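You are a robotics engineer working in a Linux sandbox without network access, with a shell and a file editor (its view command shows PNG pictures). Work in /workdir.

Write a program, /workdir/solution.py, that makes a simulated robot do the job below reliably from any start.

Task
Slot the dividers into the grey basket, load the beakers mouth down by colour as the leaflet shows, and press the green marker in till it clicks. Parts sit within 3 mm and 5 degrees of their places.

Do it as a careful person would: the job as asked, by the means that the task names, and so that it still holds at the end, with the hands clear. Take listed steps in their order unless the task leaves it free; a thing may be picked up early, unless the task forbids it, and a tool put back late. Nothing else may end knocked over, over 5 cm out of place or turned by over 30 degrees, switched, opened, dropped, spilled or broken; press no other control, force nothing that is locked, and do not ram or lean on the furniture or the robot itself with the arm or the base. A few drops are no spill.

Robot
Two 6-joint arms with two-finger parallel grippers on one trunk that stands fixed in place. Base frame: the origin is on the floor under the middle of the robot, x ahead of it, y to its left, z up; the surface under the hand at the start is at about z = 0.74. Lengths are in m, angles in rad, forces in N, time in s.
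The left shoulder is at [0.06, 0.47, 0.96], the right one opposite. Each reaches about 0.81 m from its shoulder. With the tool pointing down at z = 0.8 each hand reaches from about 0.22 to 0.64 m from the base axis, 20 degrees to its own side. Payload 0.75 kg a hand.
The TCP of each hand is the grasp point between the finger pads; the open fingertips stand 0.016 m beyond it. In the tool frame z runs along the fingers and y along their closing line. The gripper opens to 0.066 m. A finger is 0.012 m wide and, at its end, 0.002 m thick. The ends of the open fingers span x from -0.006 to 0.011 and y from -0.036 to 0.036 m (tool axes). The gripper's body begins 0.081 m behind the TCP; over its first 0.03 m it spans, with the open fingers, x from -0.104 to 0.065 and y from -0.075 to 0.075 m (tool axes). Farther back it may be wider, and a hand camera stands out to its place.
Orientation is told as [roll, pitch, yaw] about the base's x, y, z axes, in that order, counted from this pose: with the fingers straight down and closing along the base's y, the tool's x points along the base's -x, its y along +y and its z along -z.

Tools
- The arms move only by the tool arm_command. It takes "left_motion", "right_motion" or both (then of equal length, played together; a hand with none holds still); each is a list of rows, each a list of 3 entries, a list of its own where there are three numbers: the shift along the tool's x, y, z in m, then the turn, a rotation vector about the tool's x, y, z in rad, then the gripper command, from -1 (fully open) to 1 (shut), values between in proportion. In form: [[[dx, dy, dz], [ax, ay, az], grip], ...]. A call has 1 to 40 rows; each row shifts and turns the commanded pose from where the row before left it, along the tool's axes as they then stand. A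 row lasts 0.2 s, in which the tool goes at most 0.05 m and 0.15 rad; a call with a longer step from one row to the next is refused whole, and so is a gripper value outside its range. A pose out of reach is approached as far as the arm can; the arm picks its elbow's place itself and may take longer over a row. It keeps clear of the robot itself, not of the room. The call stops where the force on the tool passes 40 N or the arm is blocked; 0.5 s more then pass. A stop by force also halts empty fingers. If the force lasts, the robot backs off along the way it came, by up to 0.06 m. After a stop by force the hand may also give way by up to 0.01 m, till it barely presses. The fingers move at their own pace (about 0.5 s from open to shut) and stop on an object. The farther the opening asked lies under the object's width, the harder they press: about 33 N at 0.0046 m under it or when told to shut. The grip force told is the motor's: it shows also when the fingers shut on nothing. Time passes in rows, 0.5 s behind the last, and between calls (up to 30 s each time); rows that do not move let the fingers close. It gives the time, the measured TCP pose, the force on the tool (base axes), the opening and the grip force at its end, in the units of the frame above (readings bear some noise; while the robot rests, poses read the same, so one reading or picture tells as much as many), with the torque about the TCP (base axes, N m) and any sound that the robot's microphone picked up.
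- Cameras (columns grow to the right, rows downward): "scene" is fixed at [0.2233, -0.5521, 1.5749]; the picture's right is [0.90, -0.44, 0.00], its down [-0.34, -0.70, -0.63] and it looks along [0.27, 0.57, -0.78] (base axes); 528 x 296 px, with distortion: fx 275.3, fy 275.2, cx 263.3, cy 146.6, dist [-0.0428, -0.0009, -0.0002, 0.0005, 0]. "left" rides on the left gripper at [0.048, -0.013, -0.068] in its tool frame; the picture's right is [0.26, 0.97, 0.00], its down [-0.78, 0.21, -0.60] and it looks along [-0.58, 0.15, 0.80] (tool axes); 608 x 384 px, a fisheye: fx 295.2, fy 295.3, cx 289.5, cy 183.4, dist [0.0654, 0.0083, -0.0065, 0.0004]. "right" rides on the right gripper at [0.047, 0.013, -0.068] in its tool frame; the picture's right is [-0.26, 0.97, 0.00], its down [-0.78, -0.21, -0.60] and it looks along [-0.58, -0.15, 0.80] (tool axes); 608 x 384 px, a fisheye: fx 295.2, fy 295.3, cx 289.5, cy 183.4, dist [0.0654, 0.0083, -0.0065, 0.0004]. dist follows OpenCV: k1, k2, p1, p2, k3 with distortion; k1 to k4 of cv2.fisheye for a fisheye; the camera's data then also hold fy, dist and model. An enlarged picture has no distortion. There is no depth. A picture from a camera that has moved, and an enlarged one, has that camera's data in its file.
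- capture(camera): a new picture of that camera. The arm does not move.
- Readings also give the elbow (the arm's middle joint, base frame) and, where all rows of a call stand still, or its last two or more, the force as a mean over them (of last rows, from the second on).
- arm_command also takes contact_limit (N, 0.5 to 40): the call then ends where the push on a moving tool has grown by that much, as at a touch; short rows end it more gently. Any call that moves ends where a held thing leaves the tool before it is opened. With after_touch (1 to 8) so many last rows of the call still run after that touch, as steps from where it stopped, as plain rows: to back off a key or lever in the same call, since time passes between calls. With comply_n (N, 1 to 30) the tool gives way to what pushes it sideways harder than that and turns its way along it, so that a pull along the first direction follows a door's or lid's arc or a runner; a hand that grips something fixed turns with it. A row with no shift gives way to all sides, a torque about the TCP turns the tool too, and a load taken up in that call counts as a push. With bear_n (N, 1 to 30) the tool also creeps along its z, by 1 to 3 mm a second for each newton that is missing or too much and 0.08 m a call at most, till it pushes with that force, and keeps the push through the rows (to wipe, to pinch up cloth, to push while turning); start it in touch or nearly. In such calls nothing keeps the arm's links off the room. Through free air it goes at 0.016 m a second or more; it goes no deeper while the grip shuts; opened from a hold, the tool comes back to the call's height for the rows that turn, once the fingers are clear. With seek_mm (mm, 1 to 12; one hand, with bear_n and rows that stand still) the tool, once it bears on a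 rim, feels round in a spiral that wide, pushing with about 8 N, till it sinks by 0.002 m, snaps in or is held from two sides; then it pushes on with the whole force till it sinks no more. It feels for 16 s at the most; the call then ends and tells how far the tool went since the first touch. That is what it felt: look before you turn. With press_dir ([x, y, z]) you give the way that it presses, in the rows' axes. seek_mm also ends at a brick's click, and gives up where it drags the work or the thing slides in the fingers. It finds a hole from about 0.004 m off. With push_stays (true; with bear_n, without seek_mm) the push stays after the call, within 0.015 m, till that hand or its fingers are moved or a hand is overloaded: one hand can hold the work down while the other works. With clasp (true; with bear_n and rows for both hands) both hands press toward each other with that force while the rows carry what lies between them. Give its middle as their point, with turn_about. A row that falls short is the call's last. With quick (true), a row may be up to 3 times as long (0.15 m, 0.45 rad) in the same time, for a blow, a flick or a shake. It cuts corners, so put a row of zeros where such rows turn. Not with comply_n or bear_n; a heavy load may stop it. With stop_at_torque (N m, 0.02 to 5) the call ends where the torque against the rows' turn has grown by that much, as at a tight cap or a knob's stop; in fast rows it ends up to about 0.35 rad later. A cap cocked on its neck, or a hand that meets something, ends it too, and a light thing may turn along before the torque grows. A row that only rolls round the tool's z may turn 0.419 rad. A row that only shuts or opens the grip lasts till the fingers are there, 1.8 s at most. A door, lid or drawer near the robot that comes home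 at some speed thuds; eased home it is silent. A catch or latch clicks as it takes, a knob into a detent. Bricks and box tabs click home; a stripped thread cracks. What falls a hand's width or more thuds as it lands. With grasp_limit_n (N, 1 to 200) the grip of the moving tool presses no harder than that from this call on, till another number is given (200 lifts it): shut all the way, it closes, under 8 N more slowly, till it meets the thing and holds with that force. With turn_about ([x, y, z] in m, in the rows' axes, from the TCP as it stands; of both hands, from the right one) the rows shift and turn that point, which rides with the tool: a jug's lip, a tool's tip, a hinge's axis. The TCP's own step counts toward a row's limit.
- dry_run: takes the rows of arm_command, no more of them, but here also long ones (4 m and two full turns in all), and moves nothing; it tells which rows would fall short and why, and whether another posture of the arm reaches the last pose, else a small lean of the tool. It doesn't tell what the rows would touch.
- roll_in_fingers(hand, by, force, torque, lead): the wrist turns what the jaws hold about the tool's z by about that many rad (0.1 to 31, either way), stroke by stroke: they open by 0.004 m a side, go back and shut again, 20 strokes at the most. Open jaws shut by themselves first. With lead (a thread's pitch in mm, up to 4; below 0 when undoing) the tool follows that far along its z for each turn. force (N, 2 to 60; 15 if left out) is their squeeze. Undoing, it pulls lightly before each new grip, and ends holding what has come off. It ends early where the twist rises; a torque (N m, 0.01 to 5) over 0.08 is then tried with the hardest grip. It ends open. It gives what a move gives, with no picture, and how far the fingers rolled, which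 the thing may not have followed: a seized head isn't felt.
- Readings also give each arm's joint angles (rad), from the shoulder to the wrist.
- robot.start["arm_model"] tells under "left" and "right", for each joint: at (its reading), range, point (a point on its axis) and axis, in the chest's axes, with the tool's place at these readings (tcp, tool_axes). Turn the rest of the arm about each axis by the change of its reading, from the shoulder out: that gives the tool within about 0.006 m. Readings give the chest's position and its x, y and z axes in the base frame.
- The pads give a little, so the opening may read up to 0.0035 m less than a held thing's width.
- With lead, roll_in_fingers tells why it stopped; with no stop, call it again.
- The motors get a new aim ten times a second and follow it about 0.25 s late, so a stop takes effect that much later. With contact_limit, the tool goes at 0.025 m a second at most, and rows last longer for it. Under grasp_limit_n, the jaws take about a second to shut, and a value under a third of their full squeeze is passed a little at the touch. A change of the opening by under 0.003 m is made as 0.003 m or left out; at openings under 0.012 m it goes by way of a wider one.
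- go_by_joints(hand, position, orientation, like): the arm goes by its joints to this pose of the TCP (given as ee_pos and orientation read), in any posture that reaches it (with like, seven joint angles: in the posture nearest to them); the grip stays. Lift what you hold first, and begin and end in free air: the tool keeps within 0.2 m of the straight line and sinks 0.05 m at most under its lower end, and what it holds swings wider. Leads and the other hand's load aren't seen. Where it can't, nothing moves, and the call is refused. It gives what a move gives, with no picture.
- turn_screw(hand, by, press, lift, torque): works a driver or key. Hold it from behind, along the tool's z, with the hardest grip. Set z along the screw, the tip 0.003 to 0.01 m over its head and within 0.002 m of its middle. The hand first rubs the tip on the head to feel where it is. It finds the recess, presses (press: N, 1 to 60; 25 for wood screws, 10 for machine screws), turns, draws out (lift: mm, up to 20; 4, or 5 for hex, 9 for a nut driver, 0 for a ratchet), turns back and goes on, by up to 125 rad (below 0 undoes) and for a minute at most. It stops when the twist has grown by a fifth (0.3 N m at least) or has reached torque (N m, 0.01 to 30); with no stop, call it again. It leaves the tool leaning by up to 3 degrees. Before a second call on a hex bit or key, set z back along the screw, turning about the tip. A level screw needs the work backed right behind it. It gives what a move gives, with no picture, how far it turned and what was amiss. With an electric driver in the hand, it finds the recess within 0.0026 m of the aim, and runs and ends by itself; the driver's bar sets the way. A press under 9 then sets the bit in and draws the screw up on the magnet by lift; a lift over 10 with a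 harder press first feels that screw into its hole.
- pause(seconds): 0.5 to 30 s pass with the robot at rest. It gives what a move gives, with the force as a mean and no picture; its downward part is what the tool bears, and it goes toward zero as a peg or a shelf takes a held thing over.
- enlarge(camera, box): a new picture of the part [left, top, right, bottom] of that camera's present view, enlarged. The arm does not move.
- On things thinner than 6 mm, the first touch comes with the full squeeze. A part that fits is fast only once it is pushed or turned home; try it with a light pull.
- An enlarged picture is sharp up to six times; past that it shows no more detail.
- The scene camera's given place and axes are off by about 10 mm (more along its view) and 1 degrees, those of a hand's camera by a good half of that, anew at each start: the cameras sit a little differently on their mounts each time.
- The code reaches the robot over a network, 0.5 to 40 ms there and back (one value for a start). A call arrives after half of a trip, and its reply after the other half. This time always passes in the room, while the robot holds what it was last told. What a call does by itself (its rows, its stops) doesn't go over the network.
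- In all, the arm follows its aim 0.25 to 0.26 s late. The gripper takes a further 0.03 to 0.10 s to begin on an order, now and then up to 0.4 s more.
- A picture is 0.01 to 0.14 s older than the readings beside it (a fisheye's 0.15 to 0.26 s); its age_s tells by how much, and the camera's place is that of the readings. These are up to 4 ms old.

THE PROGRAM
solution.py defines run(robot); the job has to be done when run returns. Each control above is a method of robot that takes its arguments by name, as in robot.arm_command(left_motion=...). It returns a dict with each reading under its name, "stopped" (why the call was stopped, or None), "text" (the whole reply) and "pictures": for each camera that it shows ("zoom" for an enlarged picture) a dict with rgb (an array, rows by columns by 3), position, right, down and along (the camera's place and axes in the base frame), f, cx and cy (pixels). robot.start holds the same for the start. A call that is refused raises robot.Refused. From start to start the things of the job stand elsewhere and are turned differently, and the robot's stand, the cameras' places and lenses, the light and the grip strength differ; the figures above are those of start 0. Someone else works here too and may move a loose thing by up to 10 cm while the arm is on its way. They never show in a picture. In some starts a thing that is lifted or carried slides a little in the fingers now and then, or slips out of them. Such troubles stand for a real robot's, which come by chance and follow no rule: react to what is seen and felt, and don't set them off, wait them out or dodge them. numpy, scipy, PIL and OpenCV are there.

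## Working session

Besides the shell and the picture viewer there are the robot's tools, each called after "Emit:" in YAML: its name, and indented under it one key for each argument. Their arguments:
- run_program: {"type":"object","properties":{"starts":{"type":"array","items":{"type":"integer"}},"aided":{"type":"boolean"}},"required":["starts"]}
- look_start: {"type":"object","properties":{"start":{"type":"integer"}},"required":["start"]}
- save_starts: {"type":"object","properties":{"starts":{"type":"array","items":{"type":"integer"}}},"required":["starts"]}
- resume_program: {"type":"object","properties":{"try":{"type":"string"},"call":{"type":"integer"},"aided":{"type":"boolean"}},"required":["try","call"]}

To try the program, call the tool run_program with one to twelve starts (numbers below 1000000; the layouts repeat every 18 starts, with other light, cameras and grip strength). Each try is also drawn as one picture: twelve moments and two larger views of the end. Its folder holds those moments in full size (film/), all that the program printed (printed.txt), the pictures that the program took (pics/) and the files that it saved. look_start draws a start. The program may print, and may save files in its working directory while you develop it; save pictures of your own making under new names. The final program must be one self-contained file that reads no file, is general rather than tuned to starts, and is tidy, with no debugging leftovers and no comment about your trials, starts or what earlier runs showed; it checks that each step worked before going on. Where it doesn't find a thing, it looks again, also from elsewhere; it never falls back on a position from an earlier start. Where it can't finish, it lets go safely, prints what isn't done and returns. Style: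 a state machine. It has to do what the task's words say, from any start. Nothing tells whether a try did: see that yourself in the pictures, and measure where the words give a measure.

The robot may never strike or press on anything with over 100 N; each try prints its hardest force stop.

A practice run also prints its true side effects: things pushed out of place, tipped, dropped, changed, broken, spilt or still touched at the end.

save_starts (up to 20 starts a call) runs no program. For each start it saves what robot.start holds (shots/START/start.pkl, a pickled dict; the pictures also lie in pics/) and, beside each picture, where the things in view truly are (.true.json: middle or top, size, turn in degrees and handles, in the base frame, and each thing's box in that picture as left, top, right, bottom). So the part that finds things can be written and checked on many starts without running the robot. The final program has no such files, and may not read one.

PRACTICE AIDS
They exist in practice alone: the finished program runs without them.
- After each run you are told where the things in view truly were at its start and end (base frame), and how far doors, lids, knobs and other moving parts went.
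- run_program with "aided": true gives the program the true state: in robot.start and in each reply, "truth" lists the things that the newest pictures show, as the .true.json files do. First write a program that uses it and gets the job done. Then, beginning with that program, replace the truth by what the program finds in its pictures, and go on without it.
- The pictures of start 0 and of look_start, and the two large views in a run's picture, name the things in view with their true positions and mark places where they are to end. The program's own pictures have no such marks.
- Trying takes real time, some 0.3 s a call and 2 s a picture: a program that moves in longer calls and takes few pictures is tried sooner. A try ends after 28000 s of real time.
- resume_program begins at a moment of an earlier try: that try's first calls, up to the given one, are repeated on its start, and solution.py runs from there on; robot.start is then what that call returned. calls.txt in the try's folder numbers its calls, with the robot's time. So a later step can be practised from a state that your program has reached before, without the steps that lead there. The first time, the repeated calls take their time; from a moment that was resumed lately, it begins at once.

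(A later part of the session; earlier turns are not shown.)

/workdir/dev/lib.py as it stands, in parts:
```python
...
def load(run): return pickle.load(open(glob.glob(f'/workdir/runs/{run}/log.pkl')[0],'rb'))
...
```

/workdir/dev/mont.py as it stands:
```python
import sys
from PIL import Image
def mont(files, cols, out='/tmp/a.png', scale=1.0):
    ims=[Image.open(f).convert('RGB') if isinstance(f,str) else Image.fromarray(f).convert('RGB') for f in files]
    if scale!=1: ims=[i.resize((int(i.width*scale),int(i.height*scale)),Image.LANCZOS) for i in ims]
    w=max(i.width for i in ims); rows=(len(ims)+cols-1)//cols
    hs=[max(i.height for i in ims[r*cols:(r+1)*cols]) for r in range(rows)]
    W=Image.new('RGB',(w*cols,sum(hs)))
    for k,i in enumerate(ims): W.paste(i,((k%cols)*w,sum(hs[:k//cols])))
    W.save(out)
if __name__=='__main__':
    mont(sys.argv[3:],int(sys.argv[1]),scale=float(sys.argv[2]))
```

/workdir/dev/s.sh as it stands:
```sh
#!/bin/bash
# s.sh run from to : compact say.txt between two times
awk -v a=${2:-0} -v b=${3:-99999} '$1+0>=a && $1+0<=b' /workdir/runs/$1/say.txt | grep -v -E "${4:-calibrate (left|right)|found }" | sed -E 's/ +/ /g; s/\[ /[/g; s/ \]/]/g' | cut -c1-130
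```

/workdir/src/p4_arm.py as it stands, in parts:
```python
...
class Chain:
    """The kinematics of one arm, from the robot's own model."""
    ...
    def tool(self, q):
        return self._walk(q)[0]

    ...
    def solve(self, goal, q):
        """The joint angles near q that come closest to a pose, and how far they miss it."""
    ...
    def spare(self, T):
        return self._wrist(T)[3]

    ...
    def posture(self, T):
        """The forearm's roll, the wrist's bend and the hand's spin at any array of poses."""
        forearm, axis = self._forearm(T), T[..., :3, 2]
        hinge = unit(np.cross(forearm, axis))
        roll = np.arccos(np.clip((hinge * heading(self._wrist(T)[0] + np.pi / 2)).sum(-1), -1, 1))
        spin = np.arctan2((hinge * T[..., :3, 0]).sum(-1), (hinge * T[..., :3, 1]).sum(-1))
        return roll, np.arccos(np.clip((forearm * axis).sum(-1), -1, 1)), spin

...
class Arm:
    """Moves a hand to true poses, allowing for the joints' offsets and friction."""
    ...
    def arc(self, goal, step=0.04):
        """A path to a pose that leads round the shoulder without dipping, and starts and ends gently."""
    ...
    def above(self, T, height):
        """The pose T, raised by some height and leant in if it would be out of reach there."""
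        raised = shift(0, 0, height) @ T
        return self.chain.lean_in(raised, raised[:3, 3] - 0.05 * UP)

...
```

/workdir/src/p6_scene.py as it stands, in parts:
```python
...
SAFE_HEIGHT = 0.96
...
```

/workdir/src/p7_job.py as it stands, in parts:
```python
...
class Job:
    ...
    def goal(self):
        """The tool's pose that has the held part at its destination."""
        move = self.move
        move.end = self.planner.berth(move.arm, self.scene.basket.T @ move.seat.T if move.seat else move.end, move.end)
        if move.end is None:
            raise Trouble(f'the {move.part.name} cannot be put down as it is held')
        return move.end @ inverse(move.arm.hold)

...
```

```bash
cd /workdir; cat src/p4*.py
```

```text
# ----------------------------------------------------------------------------------------------
# Arms
# ----------------------------------------------------------------------------------------------

LINK = 0.303
WRIST_TO_TCP = 0.2
WRIST_REACH = 0.602
JOINT_STIFFNESS = np.array([43.0, 265.0, 227.0, 10.4, 37.0, 10.4])

# Middles of balls, 0.045 m in radius, that cover the hand.
HAND_BALLS = np.array([(0, 0, -0.015), (0, 0.04, -0.09), (0, -0.04, -0.09), (0.035, 0, -0.08), (-0.07, 0, -0.11), (0, 0, -0.15)])


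class Trouble(Exception):
    """A step did not go as it should."""


class Slipped(Trouble):
    """What the hand held has left it."""


class Chain:
    """The kinematics of one arm, from the robot's own model."""

    USED = [0, 1, 3, 4, 5, 6]

    def __init__(self, model, chest):
        self.at, self.limits = np.array(model['at'])[self.USED], np.array(model['range'])[self.USED]
        self.points = np.array(model['point'])[self.USED] + chest
        self.axes = unit(np.array(model['axis'])[self.USED])
        self.home = pose(Rotation.from_matrix(np.transpose(model['tool_axes'])).as_matrix(), chest + model['tcp'])
        self.shoulder = self.points[1]

    def _walk(self, q):
        T, frames = np.eye(4), []
        for R, point in zip(rot(self.axes * (q - self.at)[:, None]), self.points):
            frames.append(T)
            T = T @ pose(R, point - R @ point)
        return T @ self.home, np.array(frames)

    def tool(self, q):
        return self._walk(q)[0]

    def within_limits(self, q):
        """The joint angles q, kept off their ends and with the elbow short of straight."""
        return np.clip(q, np.maximum(self.limits[:, 0] + 0.004, [-9, -9, 0.26, -9, -9, -9]), self.limits[:, 1] - 0.004)

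    def jacobian(self, q):
        T, frames = self._walk(q)
        axes = np.einsum('kij,kj->ki', frames[:, :3, :3], self.axes)
        points = np.einsum('kij,kj->ki', frames[:, :3, :3], self.points) + frames[:, :3, 3]
        return T, np.hstack([np.cross(axes, T[:3, 3] - points), axes]).T

    def solve(self, goal, q):
        """The joint angles near q that come closest to a pose, and how far they miss it."""
        for _ in range(25):
            T, J = self.jacobian(q)
            error = np.r_[goal[:3, 3] - T[:3, 3], rotvec(goal @ inverse(T))]
            if np.abs(error).max() < 2e-6:
                break
            step = np.linalg.solve(J.T @ J + 1e-6 * np.eye(6), J.T @ error)
            q = q + step / max(1, np.abs(step).max() / 0.25)
            q[2] = max(q[2], 0.24)
        return q, np.abs(error).max()

    def to_polar(self, T):
        """Bearing, radius and height of the wrist; then the tool's swing and spin against that bearing."""
        x, y, z = apply(T, [0, 0, -WRIST_TO_TCP]) - self.shoulder
        bearing = np.arctan2(y, x)
        local = rot(-bearing * UP) @ T[:3, :3] @ TOOL_DOWN
        axis = np.cross(UP, local[:, 2])
        swing = unit(axis) * np.arctan2(np.linalg.norm(axis), local[2, 2])
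        return np.array([bearing, np.hypot(x, y), z, swing[0], swing[1], yaw_of(rot(-swing) @ local)])

    def from_polar(self, polar):
        bearing, radius, height, swing_x, swing_y, spin = polar
        R = rot(bearing * UP) @ rot([swing_x, swing_y, 0]) @ rot(spin * UP) @ TOOL_DOWN
        return pose(R, self.shoulder + radius * heading(bearing) + height * UP + WRIST_TO_TCP * R[:, 2])

    def _wrist(self, T):
        """Bearing, elevation and distance of the wrist from the shoulder, and how much farther it could go."""
        x, y, z = np.moveaxis(T[..., :3, 3] - WRIST_TO_TCP * T[..., :3, 2] - self.shoulder, -1, 0)
        elevation, distance = np.arctan2(z, np.hypot(x, y)), np.sqrt(x * x + y * y + z * z)
        reach = np.minimum(WRIST_REACH, 2 * LINK * np.cos(np.maximum(0.21 - elevation, 0)))
        return np.arctan2(y, x), elevation, distance, reach - distance

    def spare(self, T):
        return self._wrist(T)[3]

    def _forearm(self, T):
        bearing, elevation, distance, _ = self._wrist(T)
        slope = (elevation - np.arccos(np.minimum(distance / (2 * LINK), 1)))[..., None]
        return heading(bearing) * np.cos(slope) + UP * np.sin(slope)

    def bulk(self, T):
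        """Middles of balls that cover the hand and the forearm, at any array of poses."""
        forearm = apply_each(T, [-WRIST_TO_TCP * UP]) - np.linspace(0, LINK, 6)[:, None] * self._forearm(T)[..., None, :]
        return np.concatenate([apply_each(T, HAND_BALLS), forearm], -2)

    def posture(self, T):
        """The forearm's roll, the wrist's bend and the hand's spin at any array of poses."""
        forearm, axis = self._forearm(T), T[..., :3, 2]
        hinge = unit(np.cross(forearm, axis))
        roll = np.arccos(np.clip((hinge * heading(self._wrist(T)[0] + np.pi / 2)).sum(-1), -1, 1))
        spin = np.arctan2((hinge * T[..., :3, 0]).sum(-1), (hinge * T[..., :3, 1]).sum(-1))
        return roll, np.arccos(np.clip((forearm * axis).sum(-1), -1, 1)), spin

    def slack(self, T):
        """How much farther than these poses the wrist could go; below zero they are out of reach."""
        bearing, elevation, distance, spare = self._wrist(T)
        roll, bend, spin = self.posture(T)
        easy = (roll < 1.3) & (bend > 0.4) & (bend < 2.05) & (np.abs(spin) < 2.85 - 0.35 * roll)
        off_trunk = np.linalg.norm(apply_each(T, [-WRIST_TO_TCP * UP])[..., 0, :2], axis=-1) > 0.21
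        return np.where(easy & off_trunk & (np.abs(bearing) < 1.75) & (distance * np.cos(elevation) > 0.2), spare, -1.0)

    def lean_in(self, T, pivot, spare=0.002):
        """The pose T, leant towards the shoulder about a pivot just as far as the reach and the wrist's bend demand."""
        axis = unit(np.cross(pivot - self.shoulder, UP))
        for angle in np.arange(0, 0.6, 0.004):
            leant = about(pivot, pose(rot(angle * axis))) @ T
            if self.spare(leant) >= spare and self.posture(leant)[1] < 2.13:
                break
        return leant


class Friction:
    """Learns how far each joint stays behind its command: a sag, and a band against its way of moving."""

    BAND = np.radians([0.10, 0.85, 0.36, 0.15, 0.2, 0.2])
    SCATTER = np.radians([0.08, 0.12, 0.15, 0.13, 0.15, 0.14])

    def __init__(self):
        self.state = np.column_stack([np.zeros(6), self.BAND])
        self.spread = np.array([np.diag([band, 0.25 * band]) ** 2 for band in self.BAND])

    def lag(self, way):
        return self.state[:, 0] + way * self.state[:, 1]

    def loosen(self, travel):
        self.spread[:, 0, 0] += (self.BAND * (0.04 + np.minimum(1.2 * travel, 0.7))) ** 2

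    def learn(self, lag, way, sliding):
        surprise = lag - self.lag(way)
        for joint in np.flatnonzero((way != 0) & (sliding | (way * surprise > -self.SCATTER))):
            h, spread = np.array([1, way[joint]]), self.spread[joint]
            gain = spread @ h / (h @ spread @ h + self.SCATTER[joint] ** 2)
            change = surprise[joint] if sliding[joint] else surprise[joint] + way[joint] * self.SCATTER[joint]
            self.state[joint] += gain * change
            self.spread[joint] = spread - np.outer(gain, h @ spread)


class Arm:
    """Moves a hand to true poses, allowing for the joints' offsets and friction."""

    def __init__(self, robot, side, sounds):
        start = robot.start
        self.robot, self.side, self.sounds = robot, side, sounds
        self.chain = Chain(start['arm_model'][side], np.array(start['chest position']))
        self.rest = tool_pose(self.chain.shoulder + [0.3, 0, 0.04], 0, 0)
        self.offsets, self.grip = np.zeros(6), -1.0
        self.load, self.hold, self.mishaps = None, None, []
        self._take(start)
        self.lens = View(start['pictures'][side])
        self.mount = self.finger_mount = self.told_mount = inverse(self.tool) @ self.lens.pose
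        self.command = self.q.copy()
        self.friction = Friction()

    tool = property(lambda self: self.chain.tool(self.q + self.offsets))
    camera = property(lambda self: self.tool @ self.mount)
    gap = property(lambda self: self.reply[self.side + '_finger_gap'])
    holds = property(lambda self: self.load is not None and self.gap > max(0.0012, self.load.width - 0.008))

    def _take(self, reply):
        self.reply = reply
        R = Rotation.from_euler('xyz', reply[self.side + '_orientation']).as_matrix() @ TOOL_DOWN
        rough = np.array(reply[self.side + '_joint angles'])[Chain.USED]
        self.q = self.chain.solve(pose(R, reply[self.side + '_ee_pos']), rough)[0]
        if reply.get('heard'):
            self.sounds += reply['heard'].split(', ')
        if self.load:
            self.load.T = self.tool @ self.hold

    def _check_load(self):
        if self.load and not self.holds:
            raise Slipped(f'the {self.load.name} has left the {self.side} hand')

    def _send(self, rows, **options):
        self._take(self.robot.arm_command(**{self.side + '_motion': rows}, **options))
        note('lag', self.side, self.q, self.command, self.reply[self.side + '_ft_force'], self.reply[self.side + '_wrist_torque'])
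        stopped = bool(self.reply['stopped']) or 'short by' in self.reply['text']
        if stopped:
            self.command = self.q + self.friction.lag(0)
            self.friction.loosen(1)
        self._check_load()
        return not stopped

    def _joint_path(self, path):
        q, angles = self.q + self.offsets, []
        for T in path:
            q, miss = self.chain.solve(T, q)
            angles.append(self.chain.within_limits(q - self.offsets))
            if miss > 0.003 or np.abs(angles[-1] + self.offsets - q).max() > 0.03:
                raise Trouble(f'a pose is out of the {self.side} arm\'s reach')
        return angles

    def follow(self, path, free=True, rest=1, **options):
        """Leads the tool through true poses, one a row, and tells whether it got through them all.

        Free moves, which touch nothing, also teach the arm how far its joints lag.
        """
        angles = self._joint_path(path)
        rows, last = [], self.chain.tool(self.command)
        way, farthest, turning = np.zeros(6), self.q, self.q
        for q in angles:
            moving = (np.abs(q - farthest) > 7e-4) | ((q - farthest) * way > 0)
            turning = np.where(moving & (np.sign(q - farthest) != way), farthest, turning)
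            way, farthest = np.where(moving, np.sign(q - farthest), way), np.where(moving, q, farthest)
            self.command = self.chain.within_limits(q + self.friction.lag(way))
            T = self.chain.tool(self.command)
            rows += self._rows(inverse(last) @ T)
            last = T
        rows += self._rows(np.eye(4)) * rest
        self.friction.loosen(np.abs(angles[-1] - self.q)[:3].max())
        for first in range(0, len(rows), 40):
            if not self._send(rows[first:first + 40], **options):
                return False
        if free:
            self.friction.learn(self.command - self.q, way, (self.q - turning) * way > 0.0015)
        return True

    def _rows(self, step):
        way, turn = step[:3, 3], rotvec(step)
        count = int(max(np.linalg.norm(way) / 0.049, np.linalg.norm(turn) / 0.148)) + 1
        return [[(rot(-turn * i / count) @ way / count).tolist(), (turn / count).tolist(), float(self.grip)]
                for i in range(count)]

    def _go(self, path, **options):
        if not self.follow(path, **options):
            raise Trouble(f'the {self.side} arm was stopped on its way')

    def line(self, goal, step=0.012, **options):
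        """Goes straight to a pose."""
        start = self.tool
        way, angles = goal[:3, 3] - start[:3, 3], rotvec(goal @ inverse(start))
        count = int(max(np.linalg.norm(way) / step, np.linalg.norm(angles) / (5 * step))) + 1
        self._go([between(start, goal, k / count) for k in range(1, count + 1)], **options)

    def hoist(self, T, height, step=0.012, **options):
        """Goes straight up or down to some height above the pose T, leaning only where the reach demands it."""
        now = self.tool[2, 3] - T[2, 3]
        self._go([self.above(T, h) for h in np.linspace(now, height, int(abs(height - now) / step) + 2)[1:]], **options)

    def shrug(self):
        """Lifts the hand by the shoulder joint alone, which works from any posture."""
        self.follow([self.chain.tool(self.q + self.offsets - [0, angle, 0, 0, 0, 0]) for angle in np.arange(1, 9) * 0.03])

    def arc(self, goal, step=0.04):
        """A path to a pose that leads round the shoulder without dipping, and starts and ends gently."""
        start = self.tool
        a, b = self.chain.to_polar(start), self.chain.to_polar(goal)
        change, length = b - a, np.linalg.norm(goal[:3, 3] - start[:3, 3])
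        angle = max(np.linalg.norm(change[3:5]), abs(change[5] + change[0]), abs(change[5]))
        count, path = int(max(length / step, angle / (3.2 * step))) + 2, []
        for s in 0.5 - 0.5 * np.cos(np.arange(1, count) / count * np.pi):
            polar = a + s * change
            polar[2] += max(0, start[2, 3] + s * (goal[2, 3] - start[2, 3]) - self.chain.from_polar(polar)[2, 3])
            polar[1] = min(polar[1], np.sqrt(WRIST_REACH ** 2 - polar[2] ** 2))
            path.append(self.chain.from_polar(polar))
        return np.array(path + [goal])

    def swing(self, goal):
        self._go(self.arc(goal))

    def above(self, T, height):
        """The pose T, raised by some height and leant in if it would be out of reach there."""
        raised = shift(0, 0, height) @ T
        return self.chain.lean_in(raised, raised[:3, 3] - 0.05 * UP)

    def miss(self, goal, point=PINCH):
        """How far the tool is from a pose: the shift of a point in its frame and the turn, in the base's axes."""
        return np.r_[apply(goal, point) - apply(self.tool, point), rotvec(goal @ inverse(self.tool))]

    def _jacobian(self, point):
        tool, J = self.chain.jacobian(self.q + self.offsets)
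        J[:3] += np.cross(J[3:].T, tool[:3, :3] @ point).T
        return J

    def settle(self, goal, points=(PINCH,), level=0.0008, height=0.002, tries=7):
        """Corrects the tool's pose in free air, sparing the joints, until some points in its frame are at their goals."""
        weight = np.array([0.0002, 0.0002, 0.0008, 0.008, 0.008, 0.005] * len(points)) ** -2
        for attempt in range(tries + 1):
            errors = np.array([self.miss(goal, point) for point in points])
            worst = max(np.hypot(*errors.T[:2]).max() / level, np.abs(errors[:, 2]).max() / height,
                        np.linalg.norm(errors[0, 3:]) / 0.02)
            there = worst < 1 + max(0, attempt - 3) / 5
            if there or attempt == tries:
                say('  settle', attempt, errors[:, :3].ravel() * 1e3)
                return there
            J = np.vstack([self._jacobian(point) for point in points])
            change = np.linalg.solve(J.T @ (J * weight[:, None]) + np.eye(6) / 0.015 ** 2, J.T @ (weight * errors.ravel()))
            self.follow([self.chain.tool(self.chain.within_limits(self.q + change) + self.offsets)])

    def lower(self, goal, point=PINCH, step=0.007, within=0.001, most=0.008):
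        """Sinks straight to a pose in short steps, pressing lightly at most, and tells whether it got there."""
        extra = 0.0
        for _ in range(40):
            height = -self.miss(goal, point)[2]
            if height < within:
                return True
            wanted = max(height - step, 0)
            if extra > most or not self.follow([shift(0, 0, wanted - extra) @ goal], free=False):
                break
            extra = max(extra + np.clip(0.6 * (-self.miss(goal, point)[2] - wanted), -0.002, 0.003), -0.002)
        return False

    def push(self, goal, force, point=PINCH, rows=4):
        """Bears straight down with a force at the pose goal, by leading each joint as far as it will yield."""
        strain = self._jacobian(point)[2] * -force / JOINT_STIFFNESS
        lag = self.friction.lag(np.tanh(strain / Friction.BAND))
        target = self.chain.within_limits(self._joint_path([goal])[0] + strain + lag)
        poses = [self.chain.tool(self.command + s * (target - self.command)) for s in np.linspace(0, 1, rows + 1)]
        self.command = target
        return self._send(sum((self._rows(inverse(a) @ b) for a, b in zip(poses, poses[1:])), []) + self._rows(np.eye(4)))

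    def relax(self):
        """Takes the strain out of the joints, so that the hand stays where it is when it lets go."""
        self.push(self.tool, 0.0, rows=2)

    def wait(self, seconds=0.5):
        self._take(self.robot.pause(seconds=seconds))

    def set_gap(self, gap, squeeze=200):
        self.grip, self.load = float(np.clip(1 - 2 * gap / OPEN_GAP, -1, 1)), None
        self._send(self._rows(np.eye(4)), grasp_limit_n=squeeze)

    def bear(self, part, T):
        """Notes that the fingers hold a part, which is at the pose T now."""
        self.load, self.hold, part.T = part, inverse(self.tool) @ T, T

    def frame(self, points):
        """The box of this hand's picture that holds some points, or None if enlarging would not pay."""
        uv, size = self.lens.project(apply(inverse(self.camera), points)), self.lens.size
        low, high = np.clip(uv.min(0) - 12, 0, size), np.clip(uv.max(0) + 12, 0, size)
        half = np.minimum(np.maximum((high - low) / 2, max(52, 0.3 * np.max(high - low))), size / 2)
        middle = np.clip((low + high) / 2, half, size - half)
        return np.int32(np.r_[middle - half, middle + half]).tolist() if half.max() < 190 else None

    def look(self, points=None):
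        """A picture from this hand's camera with the fingers masked, enlarged round some points if any are given."""
        self.wait()
        self._check_load()
        box = None if points is None else self.frame(points)
        if box is None:
            view = View(self.robot.capture(camera=self.side)['pictures'][self.side])
        else:
            view = View(self.robot.enlarge(camera=self.side, box=box)['pictures']['zoom'])
        view.arm, view.q, view.pose = self, self.q, self.camera
        block_fingers(view, self.mount, self.gap)
        return view


class Calibration:
    """Finds the joints' offsets and the cameras' mounts from the hands' views of the basket.

    The unknowns are twelve for each arm and the basket's (x, y, yaw).
    """

    ARM_SIGMA = np.r_[np.radians([1.2, 0.5, 0.6, 2.5, 1.2, 1.5]), [0.0004] * 3, [0.006] * 3]
    FIT_SIGMA = np.r_[[0.0002] * 3, [0.0012] * 3]

    def __init__(self, arms, basket):
        self.arms, self.sightings = list(arms), []
        self.x = np.r_[np.zeros(24), basket[0, 3], basket[1, 3], yaw_of(basket)]
        self._solve()

    basket = property(lambda self: flat_pose(*self.x[24:]))

    def _columns(self, arm):
        return np.r_[12 * self.arms.index(arm) + np.arange(12), 24, 25, 26]

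    def _error(self, arm, q, T):
        """How a sighting differs from the basket's expected pose, and the slope of that."""
        x, basket = self.x[self._columns(arm)], self.basket
        tool, J = arm.chain.jacobian(q + x[:6])
        error = pose_vector(inverse(tool @ small_pose(x[6:12]) @ arm.finger_mount @ T) @ basket)
        twists = np.hstack([J, np.kron(np.eye(2), tool[:3, :3])])
        twists[:3] += np.cross(twists[3:].T, basket[:3, 3] - tool[:3, 3]).T
        return error, np.kron(np.eye(2), basket[:3, :3].T) @ np.hstack([-twists, np.eye(6)[:, [0, 1, 5]]])

    def _expected_spread(self, view):
        J, columns = self._error(view.arm, view.q, inverse(view.pose) @ self.basket)[1], self._columns(view.arm)
        return J @ self.covariance[np.ix_(columns, columns)] @ J.T

    def _fit_spread(self, fit):
        return 9 * np.linalg.inv(fit.information + np.eye(6)) + np.diag(self.FIT_SIGMA ** 2)

    def doubt(self, view):
        """How far the basket may lie from where a view should show it: shift and turn."""
        sigma = np.sqrt(np.diag(self._expected_spread(view)))
        return np.clip(2.5 * sigma[:3].max(), 0.003, 0.03), max(2 * sigma[3:].max(), 0.01)

    def surprise(self, view, fit):
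        """How many standard deviations a fit lies from the basket's expected pose."""
        error = self._error(view.arm, view.q, fit.T)[0]
        return np.sqrt(error @ np.linalg.solve(self._fit_spread(fit) + self._expected_spread(view), error))

    def add(self, view, fit):
        self.sightings.append((view.arm, view.q, fit.T, np.linalg.inv(self._fit_spread(fit))))
        self._solve()

    def _solve(self):
        prior = np.r_[self.ARM_SIGMA, self.ARM_SIGMA, 0.05, 0.05, 0.3] ** -2
        for _ in range(3):
            H, pull = np.diag(prior), np.r_[-prior[:24] * self.x[:24], 0, 0, 0]
            for arm, q, T, weight in self.sightings:
                (error, J), columns = self._error(arm, q, T), self._columns(arm)
                weight = weight / (1 + error @ weight @ error / 60)
                H[np.ix_(columns, columns)] += J.T @ weight @ J
                pull[columns] -= J.T @ weight @ error
            self.covariance = np.linalg.inv(H)
            self.x = self.x + self.covariance @ pull
        for arm, x in zip(self.arms, self.x[:24].reshape(2, 12)):
            arm.offsets, arm.mount = x[:6], small_pose(x[6:]) @ arm.finger_mount
```

```bash
cd /workdir; dev/s.sh 023_start56 1170 1260 "sight"| cut -c1-140; echo; dev/s.sh 023_start65 790 860 sight| cut -c1-140; echo; dev/s.sh 023_start65 1050 1110 sight| cut -c1-140; cat dev/wrap.py
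```

```text
1172.5 settle 4 [-0.53 1.04 -0.95]
1173.5 basket right 0.86 179 [-0.11 0.07 0.32 0.03 1.24 1.05]
1173.5 held right 0.98 81 [0.61 0.32 0.16 -6.31 32.35 1.08]
1178.6 settle 2 [0.66 0.31 1.67]
1179.9 settle 0 [0.22 -0.04 0.37]
1179.9 down [0.22 -0.04 0.37 1.88 -1.57 -0.09]
1180.8 CHECK
1191.3 basket right 0.70 284 [0.6 0.79 -0.25 0.55 0.91 -1.32]
1192.5 basket right 0.84 380 [0. 1.09 0.69 3.68 1.74 1.46] closer
1192.5 placed yellow beaker [1.25 0.] True
1192.5 CHOOSE
1192.5 move right red beaker from [557.65 -272.79 740.] to [520.07 0.56 746.] final tilt 0.40
1192.5 PICK
1204.9 settle 0 [-0.68 -0.08 -2.02]
1207.6 settle 1 [-0.32 0.18 -0.83]
1208.9 gap 46.800000000000004 [-0.13 0.05 -1.33 -3.26 1.3 -1.28]
1210.5 SET
1216.7 TROUBLE a pose is out of the right arm's reach
1216.7 RECOVER
1228.9 basket left 0.83 342 [-0.46 -0.74 -0.11 -0.15 0.64 -2.47]
1228.9 CHOOSE
1228.9 SET
1243.3 basket right 0.76 26 [0.5 -0.7 -0.75 0.04 -0.23 5.06]
1244.4 basket left 0.75 239 [-0.18 -0.1 -0.21 -0.57 0.68 2.11]
1244.4 held right 0.99 106 [0.21 0.06 -1.27 -5.24 6.53 -0.]
1252.5 settle 5 [-0.12 0.66 1.01]
1253.5 basket right 0.97 31 [0.1 -0.74 -0.38 0.2 0.07 1.15]
1253.5 held right 0.93 99 [-0.18 0.05 0.02 -1.33 -2.24 1.15]
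1257.5 settle 1 [-0.38 1.39 -1.05]
1259.8 settle 1 [-0.44 0.17 -0.47]
1259.8 down [-0.44 0.17 -0.47 -1.98 -0.15 4.44]

 792.7 settle 2 [0.03 -0.08 -0.11]
 792.7 down [0.03 -0.08 -0.11 -1.85 -2.72 -0.27]
 793.6 CHECK
 800.0 placed yellow beaker None False
 800.0 CHOOSE
 800.0 move left yellow beaker from [321.01 -37.83 740.] to [500.32 98.74 746.] final tilt 0.05
 800.0 PICK
 816.7 settle 0 [0.56 0. -2.06]
 819.1 settle 1 [-0.34 -0.34 -0.41]
 820.4 gap 46.0 [-0.44 -0.24 -0.41 -2.36 2.08 -1.87]
 821.9 SET
 827.8 TROUBLE a pose is out of the left arm's reach
 827.8 RECOVER
 839.8 basket right 0.74 399 [-0.6 0.39 -0.07 -1.41 1.57 -1.04]
 839.8 CHOOSE
 839.8 SET
 854.2 basket left 0.82 211 [0.48 -0.52 -0.75 0.51 0.44 0.16]
 854.2 held left 0.98 126 [-0.28 0.3 0.82 -5.63 0.09 0.15]

1052.0 settle 7 [0.24 0.59 1.11]
1052.0 down [0.24 0.59 1.11 5.57 -5.91 4.87]
1052.9 CHECK
1062.4 basket right 0.75 305 [0.2 -0.19 0.17 -1.63 -0.25 -0.39]
1062.4 placed yellow beaker [0.68 0.] True
1062.4 CHOOSE
1062.4 move right red beaker from [488.17 -210.42 740.] to [426.62 27.85 746.] final tilt 0.25
1062.4 PICK
1073.3 settle 1 [-0.14 -1.86 -1.44]
1078.5 settle 4 [-0.45 0.29 -0.12]
1079.8 gap 46.9 [-1.21 -0.55 -0.43 -4.48 3.72 0.81]
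1081.3 SET
1087.0 TROUBLE a pose is out of the right arm's reach
1087.0 RECOVER
1100.3 basket left 0.81 359 [0.24 0.02 -0.52 -1.89 -1.78 0.76]
1100.3 CHOOSE
1100.3 SET


# ---- development only: log of everything ----
import pickle, traceback, time as _time, sys as _sys
LOG = []
def note(*a):
    LOG.append(('note',) + a)
_look = Arm.look
def _logged_look(self, box=None):
    v = _look(self, box)
    LOG.append(('view', self.side, _sys._getframe(1).f_code.co_name + '/' + _sys._getframe(2).f_code.co_name, SPY.picture, dict(pose=v.pose.copy(), mount=self.mount.copy(), gap=self.gap, q=self.q.copy(), tool=self.tool, clock=self.reply['clock'], parts=[(p.name, p.T.copy()) for p in SCENE[0].parts], others=[(a.side, a.tool, a.gap) for a in SCENE[0].arms]), SPY.truth))
    return v
Arm.look = _logged_look
SCENE = []
_init = Scene.__init__
def _scene_init(self, robot):
    _init(self, robot); SCENE[:] = [self]
Scene.__init__ = _scene_init
class Spy:
    def __init__(s, robot):
        s.robot, s.start, s.Refused = robot, robot.start, robot.Refused
        s.truth = robot.start.get('truth'); s.picture = None; s.clock = 0; s.known = {}
    def __getattr__(s, name):
        f = getattr(s.robot, name)
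        def call(**kw):
            if s.clock > 3300: raise RuntimeError('too long')
            r = f(**kw)
            if r.get('pictures'):
                s.picture = dict(list(r['pictures'].values())[0]); s.truth = r.get('truth')
                s.picture['rgb'] = cv2.imencode('.png', s.picture['rgb'])[1]
            else:
                s.clock = r.get('clock', s.clock)
                LOG.append(('call', name, {k: (v if 'motion' not in k else len(v)) for k, v in kw.items()}, {k: v for k, v in r.items() if k not in ('pictures', 'truth')}))
                extra = [l for l in r['text'].split('\n') if l.split(':')[0].split('_')[0].split(' ')[0] not in ('clock', 'left', 'right', 'chest', 'stops') or 'short' in l]
                if extra or r.get('stopped'): say('  [%s %s]' % (list(kw)[0][:5], ' | '.join(extra)[:200]))
            return r
        return call
_lines = []
def say(*a):
    np.set_printoptions(precision=2, suppress=True, linewidth=200)
    _lines.append('%6.1f ' % SPY.clock + ' '.join(str(x) for x in a)); note('say', _lines[-1])
    if a[0] in ('placed', 'RECOVER') and SPY.start.get('truth'): _truth()
def _truth():
    t = SPY.robot.capture(camera='scene').get('truth') or []
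    for x in t: SPY.known[x['name']] = x
    note('truth', t); return t
def _verdict():
    t = _truth(); b = [x for x in SPY.known.values() if 'basket' in x['name']][0]
    B = flat_pose(*b['centre'][:2], np.radians(b['yaw'])) @ shift(0, 0.013, 0); out = []
    for seat in SEATS:
        c, k = seat.name.split(); up = {'divider': 0.022, 'beaker': 0.044, 'marker': 0.0025}[k]
        want = apply(B @ seat.T, up * UP); near = [x for x in SPY.known.values() if c in x['name'] and k in x['name']]
        x = min(near, key=lambda x: np.linalg.norm(x['centre'] - want)) if near else None
        out.append('?' if x is None else '%.1f%s%s' % (1e3 * np.linalg.norm(x['centre'] - want), '/%d' % x['tilt'] if x['tilt'] > 1 else '', '' if any(x is y for y in t) else '?'))
    say('TRUTH', ' '.join(out))
_run = run
def run(robot):
    global SPY
    SPY = Spy(robot); t0 = _time.time()
    try:
        _run(SPY)
    except Exception:
        say(traceback.format_exc()); print(traceback.format_exc()[-600:])
    finally:
        if robot.start.get('truth'):
            try: _verdict()
            except Exception: say(traceback.format_exc())
        say('wall %.0f' % (_time.time() - t0))
        LOG.append(('start', {k: v for k, v in robot.start.items() if k != 'pictures'}))
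        pickle.dump(LOG, open('log.pkl', 'wb')); open('say.txt', 'w').write('\n'.join(_lines) + '\n')
```

```bash
cd /workdir/dev; cat t_plan.py; cat lib.py; cat ../src/p1*.py
```

```text
from lib import *
from lay import truth_of
class A:
    holds=False; mishaps=[]
    def __init__(s,st,side): s.side=side; s.chain=Chain(st['arm_model'][side],np.array(st['chest position']))
class Sc(Scene):
    def __init__(s): s.stand=None; s.things=[]
    def is_held(s,p): return False
lines = np.array([flat_pose(x, 0, yaw) for x in np.arange(0.1, 0.4, 0.004) for yaw in np.arange(-20, 21) * 0.01])
for s in (map(int,sys.argv[1:]) if len(sys.argv)>1 else range(18)):
    st=pickle.load(open(f'/workdir/shots/{s}/start.pkl','rb')); sc=Sc(); sc.arms=sc.left,sc.right=A(st,'left'),A(st,'right'); t0=time.time()
    for t in truth_of(s):
        n=t['name']
        if 'basket' in n: sc.basket=p=Basket(true_basket(t))
        elif n.endswith('divider'): p=Divider(n.split()[1],flat_pose(*t['centre'][:2],np.radians(t['yaw']),TABLE+0.006))
        elif n.endswith('beaker'): p=Beaker(n.split()[0],flat_pose(*t['centre'][:2],0))
        elif n=='green marker': p=Marker(flat_pose(*t['centre'][:2],0,TABLE+0.014))
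        else: continue
        if p is not getattr(sc,'basket',None): sc.things.append(p)
    v=View(st['pictures']['scene']); L=brink_lengths(v,lines); sc.front=lines[L.argmax()]; sc.trodden=[p.place for p in sc.things if isinstance(p,Round)]
    ins=np.min([sc.inset(p.corners()).min() for p in sc.parts if not isinstance(p,Beaker)])
    sc.basket_home=sc.basket.T.copy(); pl=Planner(sc); todo=list(SEATS); done=set(); out=['F%.0f/%.0f/%.2f/%.0f'%(sc.front[0,3]*1e3,np.degrees(yaw_of(sc.front)),L.max(),ins*1e3)]; phase=None
    while todo and len(out)<40:
        name=todo[0].name; kind='divider' in name
        if kind!=phase:
            phase=kind; seats=[x for x in todo if ('divider' in x.name)==kind]; a=pl.strains(sc.basket.T[None],seats)[0]; m=pl.basket_move(seats,1.0)
            if m:
                D=m.end@inverse(sc.basket.T)
                for p in [p for p in sc.parts if sc.in_basket(p)]: p.T=D@p.T
                sc.basket.T=m.end; out.append('[%.1f>%.1f %s %.0fmm %.0fd]'%(a,pl.strains(m.end[None],seats)[0],m.arm.side[0],1e3*np.linalg.norm(m.end[:3,3]-sc.basket_home[:3,3]),np.degrees(wrap(yaw_of(m.end)-yaw_of(sc.basket_home)))))
            else: out.append('[%.1f]'%a)
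        parts=[p for p in sc.parts if p.name==name and p not in done]
        if not parts: out.append('unseen'); todo=[x for x in todo if x.name!=name]; continue
        m=pl.next_move(parts,[x for x in todo if x.name==name])
        if not m: out.append('FAIL-'+name[:3]); todo=[x for x in todo if x.name!=name]; continue
        out.append('%s%s%d%s'%('' if m.final else '^' if m.seat else '~',m.arm.side[0].upper(),round(np.degrees(np.arcsin(m.grasp[0,2]))),'' if lean_of(m.start)<0.01 else '(lean%.0f)'%np.degrees(lean_of(m.start))))
        m.part.T=m.end; m.part.handled=True
        if m.final: todo.remove(m.seat); done.add(m.part)
    print(s,' '.join(out),'%.0fs'%(time.time()-t0))
import sys, pickle, glob, time
sys.path.insert(0,'/workdir/dev')
for _f in sorted(glob.glob('/workdir/src/p*.py')): exec(compile(open(_f).read(), _f, 'exec'))
from mont import mont
np.set_printoptions(precision=2,suppress=True,linewidth=170)
def load(run): return pickle.load(open(glob.glob(f'/workdir/runs/{run}/log.pkl')[0],'rb'))
def rpose(r,h): return pose(Rotation.from_euler('xyz', r[h + '_orientation']).as_matrix() @ TOOL_DOWN, r[h + '_ee_pos'])
def true_basket(t):
    T=flat_pose(*t['centre'][:2],np.radians(t['yaw'])); return T@shift(0,0.013,0)
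def draw(view, edges, T, im=None, col=(0,255,0), s=1):
    if im is None:
        im=view.rgb.copy(); im[view.blocked>0]=im[view.blocked>0]*0.7+np.array([40,0,40])
        if s!=1: im=cv2.resize(im,None,fx=s,fy=s,interpolation=cv2.INTER_CUBIC)
    uv=view.project(apply(T,edges.point))
    for u in uv[view.inside(uv,1)]:
        u=np.round((u+0.5)*s-0.5).astype(int); im[u[1],u[0]]=col
        if s>1: im[u[1]:u[1]+2,u[0]:u[0]+2]=col
    return im
CAMERA_MOUNT = {'left': pose(rot([-0.54395, -0.4188, 1.26416]), [0.0474, -0.0126, -0.0678]),
                'right': pose(rot([-0.44819, -0.5825, 1.75955]), [0.0474, 0.0126, -0.0678])}
def last(s='*'): return sorted(glob.glob(f'/workdir/runs/*_start{s}'))[-1].split('/')[-1]
def view_of(e):
    p=dict(e[3]); p['rgb']=cv2.imdecode(p['rgb'],1); v=View(p); v.pose=e[4]['pose']; v.info=e[4]; block_fingers(v,e[4]['mount'],e[4]['gap']); return v
def fits_of(log):
    out=[];v=None
    for e in log:
        if e[0]=='view': v=e
        if e[0]=='note' and e[1]=='part': out.append((v,)+e[2:])
    return out
def make(name,T):
    return Divider(name.split()[0],T) if 'divider' in name else Marker(T) if 'marker' in name else Beaker(name.split()[0],T)
def bright(im,g=0.6): return np.uint8(255*(im/255.)**g)
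import os
def say(*a):
    if os.environ.get('V'): print(*a)
def note(*a): pass
"""Slots four dividers into the basket, loads nine beakers by colour and presses the marker home.

The joint readings are only roughly right, so every grasp and every insertion is aimed with the
camera of the hand that does it: models of the parts are fitted to the edges in its pictures.
"""
import collections
import enum
import functools
import itertools

import cv2
import numpy as np
from scipy.spatial.transform import Rotation

# ----------------------------------------------------------------------------------------------
# Dimensions (m)
# ----------------------------------------------------------------------------------------------

TABLE = 0.74

# Basket frame: origin on the table under the middle of the floor, the marker's boss towards -y.
BASKET_HALF = np.array([0.1175, 0.110])
WALL = 0.007
RIM = 0.052
FLOOR = 0.006
GRID_PITCH = np.array([0.015, 0.014])
GRID_HOLE = np.array([0.0098, 0.0089])
CELL_PITCH = np.array([0.075, 0.070])
BOSS = np.array([[-0.015, -0.136, 0.0], [0.015, -0.110, RIM]])
SOCKET = np.array([0.0, -0.123, RIM])
SOCKET_RADIUS = 0.00475

# Divider frame: origin in the middle of the lower edge, x along it, z up.
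DIVIDER_LENGTH = {'black': 0.219, 'white': 0.204}
DIVIDER_PITCH = {'black': 0.075, 'white': 0.070}
DIVIDER_HEIGHT = 0.044
DIVIDER_THICKNESS = 0.004
STAND_HALF = np.array([0.085, 0.100])
STAND_PITCH = 0.052
STAND_FLOOR = 0.006

# Beaker and marker frames: origin in the middle of the mouth or of the cap's underside, z up.
BEAKER_PROFILE = ((0.02845, 0.0), (0.0256, 0.056), (0.0238, 0.072), (0.02265, 0.0865), (0.0216, 0.088))
CAP_PROFILE = ((0.011, 0.0), (0.011, 0.013), (0.009, 0.015))
PIN_LENGTH = 0.010
MARKER_STROKE = 0.006
BLOCK_HEIGHT = 0.014

# In the tool's frame: the point between the pads at which things are held, and the end of the shut fingers.
PINCH = np.array([0.0015, 0.0, 0.011])
FINGERTIP = np.array([0.002, 0.0, 0.0155])
OPEN_GAP = 0.066

UP = np.array([0.0, 0.0, 1.0])
TOOL_DOWN = np.diag([-1.0, 1.0, -1.0])
HALF_TURN = np.diag([-1.0, -1.0, 1.0, 1.0])


# ----------------------------------------------------------------------------------------------
# Rigid transforms
# ----------------------------------------------------------------------------------------------

def pose(rotation=None, position=(0, 0, 0)):
    T = np.eye(4)
    if rotation is not None:
        T[:3, :3] = rotation
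    T[:3, 3] = position
    return T


def shift(*vector):
    return pose(None, np.ravel(vector))


def inverse(T):
    return pose(T[:3, :3].T, -T[:3, :3].T @ T[:3, 3])


def rot(vector):
    return Rotation.from_rotvec(np.array(vector, float)).as_matrix()


def rotvec(R):
    return Rotation.from_matrix(R[:3, :3]).as_rotvec()


def small_pose(x):
    """The pose of a 6-vector (shift, then rotation vector), or the poses of an array of them."""
    T = np.tile(np.eye(4), np.shape(x)[:-1] + (1, 1))
    T[..., :3, :3], T[..., :3, 3] = rot(x[..., 3:]), x[..., :3]
    return T


def pose_vector(T):
    return np.r_[T[:3, 3], rotvec(T)]


def flat_pose(x, y, yaw, z=TABLE):
    return pose(rot([0, 0, yaw]), [x, y, z])


def yaw_of(T):
    return np.arctan2(T[1, 0], T[0, 0])


def lean_of(T):
    return np.arccos(np.clip(T[2, 2], -1, 1))


def apply(T, points):
    return np.asarray(points) @ T[:3, :3].T + T[:3, 3]


def apply_each(poses, points):
    """Some points as placed by each of an array of poses."""
    return np.einsum('...ij,nj->...ni', poses[..., :3, :3], points) + poses[..., None, :3, 3]


def unit(v):
    return v / (np.linalg.norm(v, axis=-1, keepdims=True) + 1e-12)


def wrap(angle, period=2 * np.pi):
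    return (angle + period / 2) % period - period / 2


def heading(angle):
    return np.stack([np.cos(angle), np.sin(angle), np.zeros_like(angle, float)], -1)


def turn(angle):
    return pose(rot(angle * UP))


def levelled(T, z=TABLE):
    return flat_pose(T[0, 3], T[1, 3], yaw_of(T), z)


def about(pivot, T):
    """The motion T, taken about a pivot instead of the origin."""
    return shift(pivot) @ T @ shift(-np.asarray(pivot))


def between(a, b, share):
    """The pose at a share of the straight way from a to b."""
    return pose(rot(rotvec(b @ inverse(a)) * share) @ a[:3, :3], a[:3, 3] + share * (b[:3, 3] - a[:3, 3]))


def tool_pose(point, yaw, tilt):
    """The pinch at a point, the fingers swung by tilt from straight down towards yaw and closing across that."""
    R = rot([0, 0, yaw]) @ rot([0, -tilt, 0]) @ TOOL_DOWN
    return pose(R, point - R @ PINCH)


def box_corners(box):
    return np.array(list(itertools.product(*np.transpose(box))))
```

```bash
cd /workdir/dev; cat > t_arc.py <<'E'
# t_arc.py run side t_fail t_goal
from lib import *
log=load(sys.argv[1]); side=sys.argv[2]; tf,tg=map(float,sys.argv[3:5])
st=[e for e in log if e[0]=='start'][0][1]
arm=Arm.__new__(Arm); arm.side=side; arm.chain=Chain(st['arm_model'][side],np.array(st['chest position']))
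V=[e for e in log if e[0]=='view' and e[1]==side]; e=min(V,key=lambda e:abs(e[4]['clock']-tg))
qq,_=arm.chain.solve(e[4]['tool'],e[4]['q']); arm.offsets=qq-e[4]['q']; goal=e[4]['tool']
clock=0
for x in log:
    if x[0]=='call': clock=x[3]['clock']
    if x[0]=='note' and x[1]=='lag' and x[2]==side and clock<=tf+0.05: arm.q=x[3]
print('q',arm.q,'offs',np.degrees(arm.offsets),'\nq goal',e[4]['q'],'tool',arm.tool[:3,3],'goal',goal[:3,3])
g=arm.above(goal,max(0,SAFE_HEIGHT-goal[2,3])); q=arm.q+arm.offsets
for T in arm.arc(g):
    q,m=arm.chain.solve(T,q); print(np.round(T[:3,3],3),q,'%.4f'%m,np.round(arm.chain.posture(T),2),'%.3f'%arm.chain.spare(T))
print(arm.chain.limits.T)
E
python3 t_arc.py 023_start56 right 1216.7 1243.3; python3 t_arc.py 023_start65 left 827.8 854.2
```

```text
q [0.78 0.96 0.46 0.03 1.29 0.11] offs [ 0.78  0.38 -0.04 -2.56  1.58 -5.24] 
q goal [ 0.73  0.96  0.46  0.2   1.29 -0.34] tool [ 0.52 -0.    0.94] goal [ 0.52 -0.    0.94]
[ 0.52 -0.    0.94] [ 0.79  0.96  0.46  0.    1.31 -0.02] 0.0000 [ 0.    1.31 -0.02] 0.002
[ 0.52 -0.    0.95] [ 0.78  0.95  0.47  0.05  1.31 -0.14] 0.0000 [ 0.05  1.31 -0.13] 0.002
[ 0.52 -0.    0.95] [ 0.76  0.94  0.47  0.1   1.31 -0.27] 0.0000 [ 0.1   1.31 -0.27] 0.002
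[ 0.52 -0.    0.96] [ 0.75  0.93  0.48  0.14  1.31 -0.39] 0.0000 [ 0.14  1.31 -0.39] 0.002
[ 0.52 -0.    0.96] [ 0.75  0.93  0.48  0.16  1.31 -0.43] 0.0000 [ 0.16  1.31 -0.43] 0.003
[[-3.05 -1.82  0.03 -3.05 -1.83 -3.05]
 [ 3.05  1.22  3.11  3.05  2.2   3.05]]
q [0.7  0.86 0.6  0.06 1.59 0.04] offs [ 0.04  0.46 -0.23 -3.39  2.25  1.25] 
q goal [0.7  0.88 0.58 0.04 1.6  0.43] tool [0.5  0.1  0.94] goal [0.5  0.1  0.94]
[0.5  0.1  0.94] [0.7  0.87 0.59 0.   1.63 0.1 ] 0.0000 [ 0.    1.64 -0.1 ] 0.008
[0.5  0.1  0.95] [ 0.7   0.87  0.57 -0.01  1.65  0.2 ] 0.0000 [ 0.01  1.65 -0.2 ] 0.007
[0.5  0.1  0.95] [ 0.7   0.88  0.54 -0.01  1.67  0.32] 0.0000 [ 0.01  1.67 -0.32] 0.005
[0.5  0.1  0.96] [ 0.7   0.88  0.51 -0.02  1.69  0.42] 0.0000 [ 0.02  1.69 -0.42] 0.003
[0.5  0.1  0.96] [ 0.71  0.89  0.5  -0.02  1.7   0.45] 0.0000 [ 0.02  1.7  -0.45] 0.003
[[-3.05 -1.82  0.03 -3.05 -1.83 -3.05]
 [ 3.05  1.22  3.11  3.05  2.2   3.05]]
```

```bash
cd /workdir/dev; cat t_c.py; python3 t_c.py 023_start56 1209 1220; python3 t_c.py 023_start65 820 830
```

```text
from lib import *
log=load(sys.argv[1]); a,b=float(sys.argv[2]),float(sys.argv[3])
for e in log:
    if e[0]=='call' and a<=e[3]['clock']<=b:
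        r=e[3]; print(r['clock'],e[2],'L',np.array(r['left_ee_pos'])*1e3,np.array(r['left_orientation']),'R',np.array(r['right_ee_pos'])*1e3,np.array(r['right_orientation']))
        if r['stopped']: print(r['text'][-900:])
1210.5 {'right_motion': 5} L [ 369.4  471.7 1002.7] [-0.03 -0.01  0.01] R [ 556.9 -274.2  851.6] [ 0.08 -0.42  0.24]
1212.8 {'right_motion': 9} L [ 369.5  471.7 1002.6] [-0.03 -0.01  0.01] R [ 553.1 -274.5  964.8] [ 0.09 -0.42  0.24]
1215.5 {'right_motion': 11} L [ 369.5  471.8 1002.5] [-0.03 -0.01  0.01] R [521.1  -1.3 961.1] [ 0.08 -0.44  0.65]
1216.7 {'right_motion': 3} L [ 369.5  471.8 1002.5] [-0.03 -0.01  0.01] R [522.5   1.2 944.9] [ 0.09 -0.42  0.65]
1217.7 {'seconds': 0.5} L [ 369.5  471.8 1002.5] [-0.03 -0.01  0.01] R [522.6   1.3 945.1] [ 0.09 -0.42  0.65]
1218.8 {'seconds': 0.5} L [ 369.5  471.8 1002.4] [-0.03 -0.01  0.01] R [522.8   1.3 945.2] [ 0.09 -0.42  0.65]
1219.9 {'right_motion': 3} L [ 369.5  471.9 1002.4] [-0.03 -0.01  0.01] R [522.9   1.7 965.3] [ 0.09 -0.45  0.65]
820.4 {'left_motion': 1, 'grasp_limit_n': 20} L [315.8 -52.1 827.8] [-0.05 -0.1  -1.18] R [ 354.4 -479.9 1015.5] [-0.07  0.   -0.01]
821.9 {'left_motion': 5} L [314.8 -51.1 846.7] [-0.05 -0.09 -1.18] R [ 354.4 -479.9 1015.7] [-0.07  0.   -0.01]
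824.2 {'left_motion': 9} L [314.8 -51.3 961.5] [-0.05 -0.09 -1.2 ] R [ 354.3 -480.  1015.8] [-0.07  0.   -0.01]
826.6 {'left_motion': 9} L [500.1  83.6 964.3] [-0.07 -0.1  -0.67] R [ 354.2 -480.  1015.9] [-0.07  0.   -0.01]
827.8 {'left_motion': 3} L [498.   86.  943.7] [-0.07 -0.09 -0.66] R [ 354.2 -480.  1015.9] [-0.07  0.   -0.01]
828.8 {'seconds': 0.5} L [497.9  86.  943.9] [-0.07 -0.09 -0.66] R [ 354.1 -480.  1016. ] [-0.07  0.   -0.01]
829.9 {'left_motion': 3} L [497.1  86.1 965. ] [-0.07 -0.09 -0.67] R [ 354.1 -480.  1016. ] [-0.07  0.   -0.01]
```

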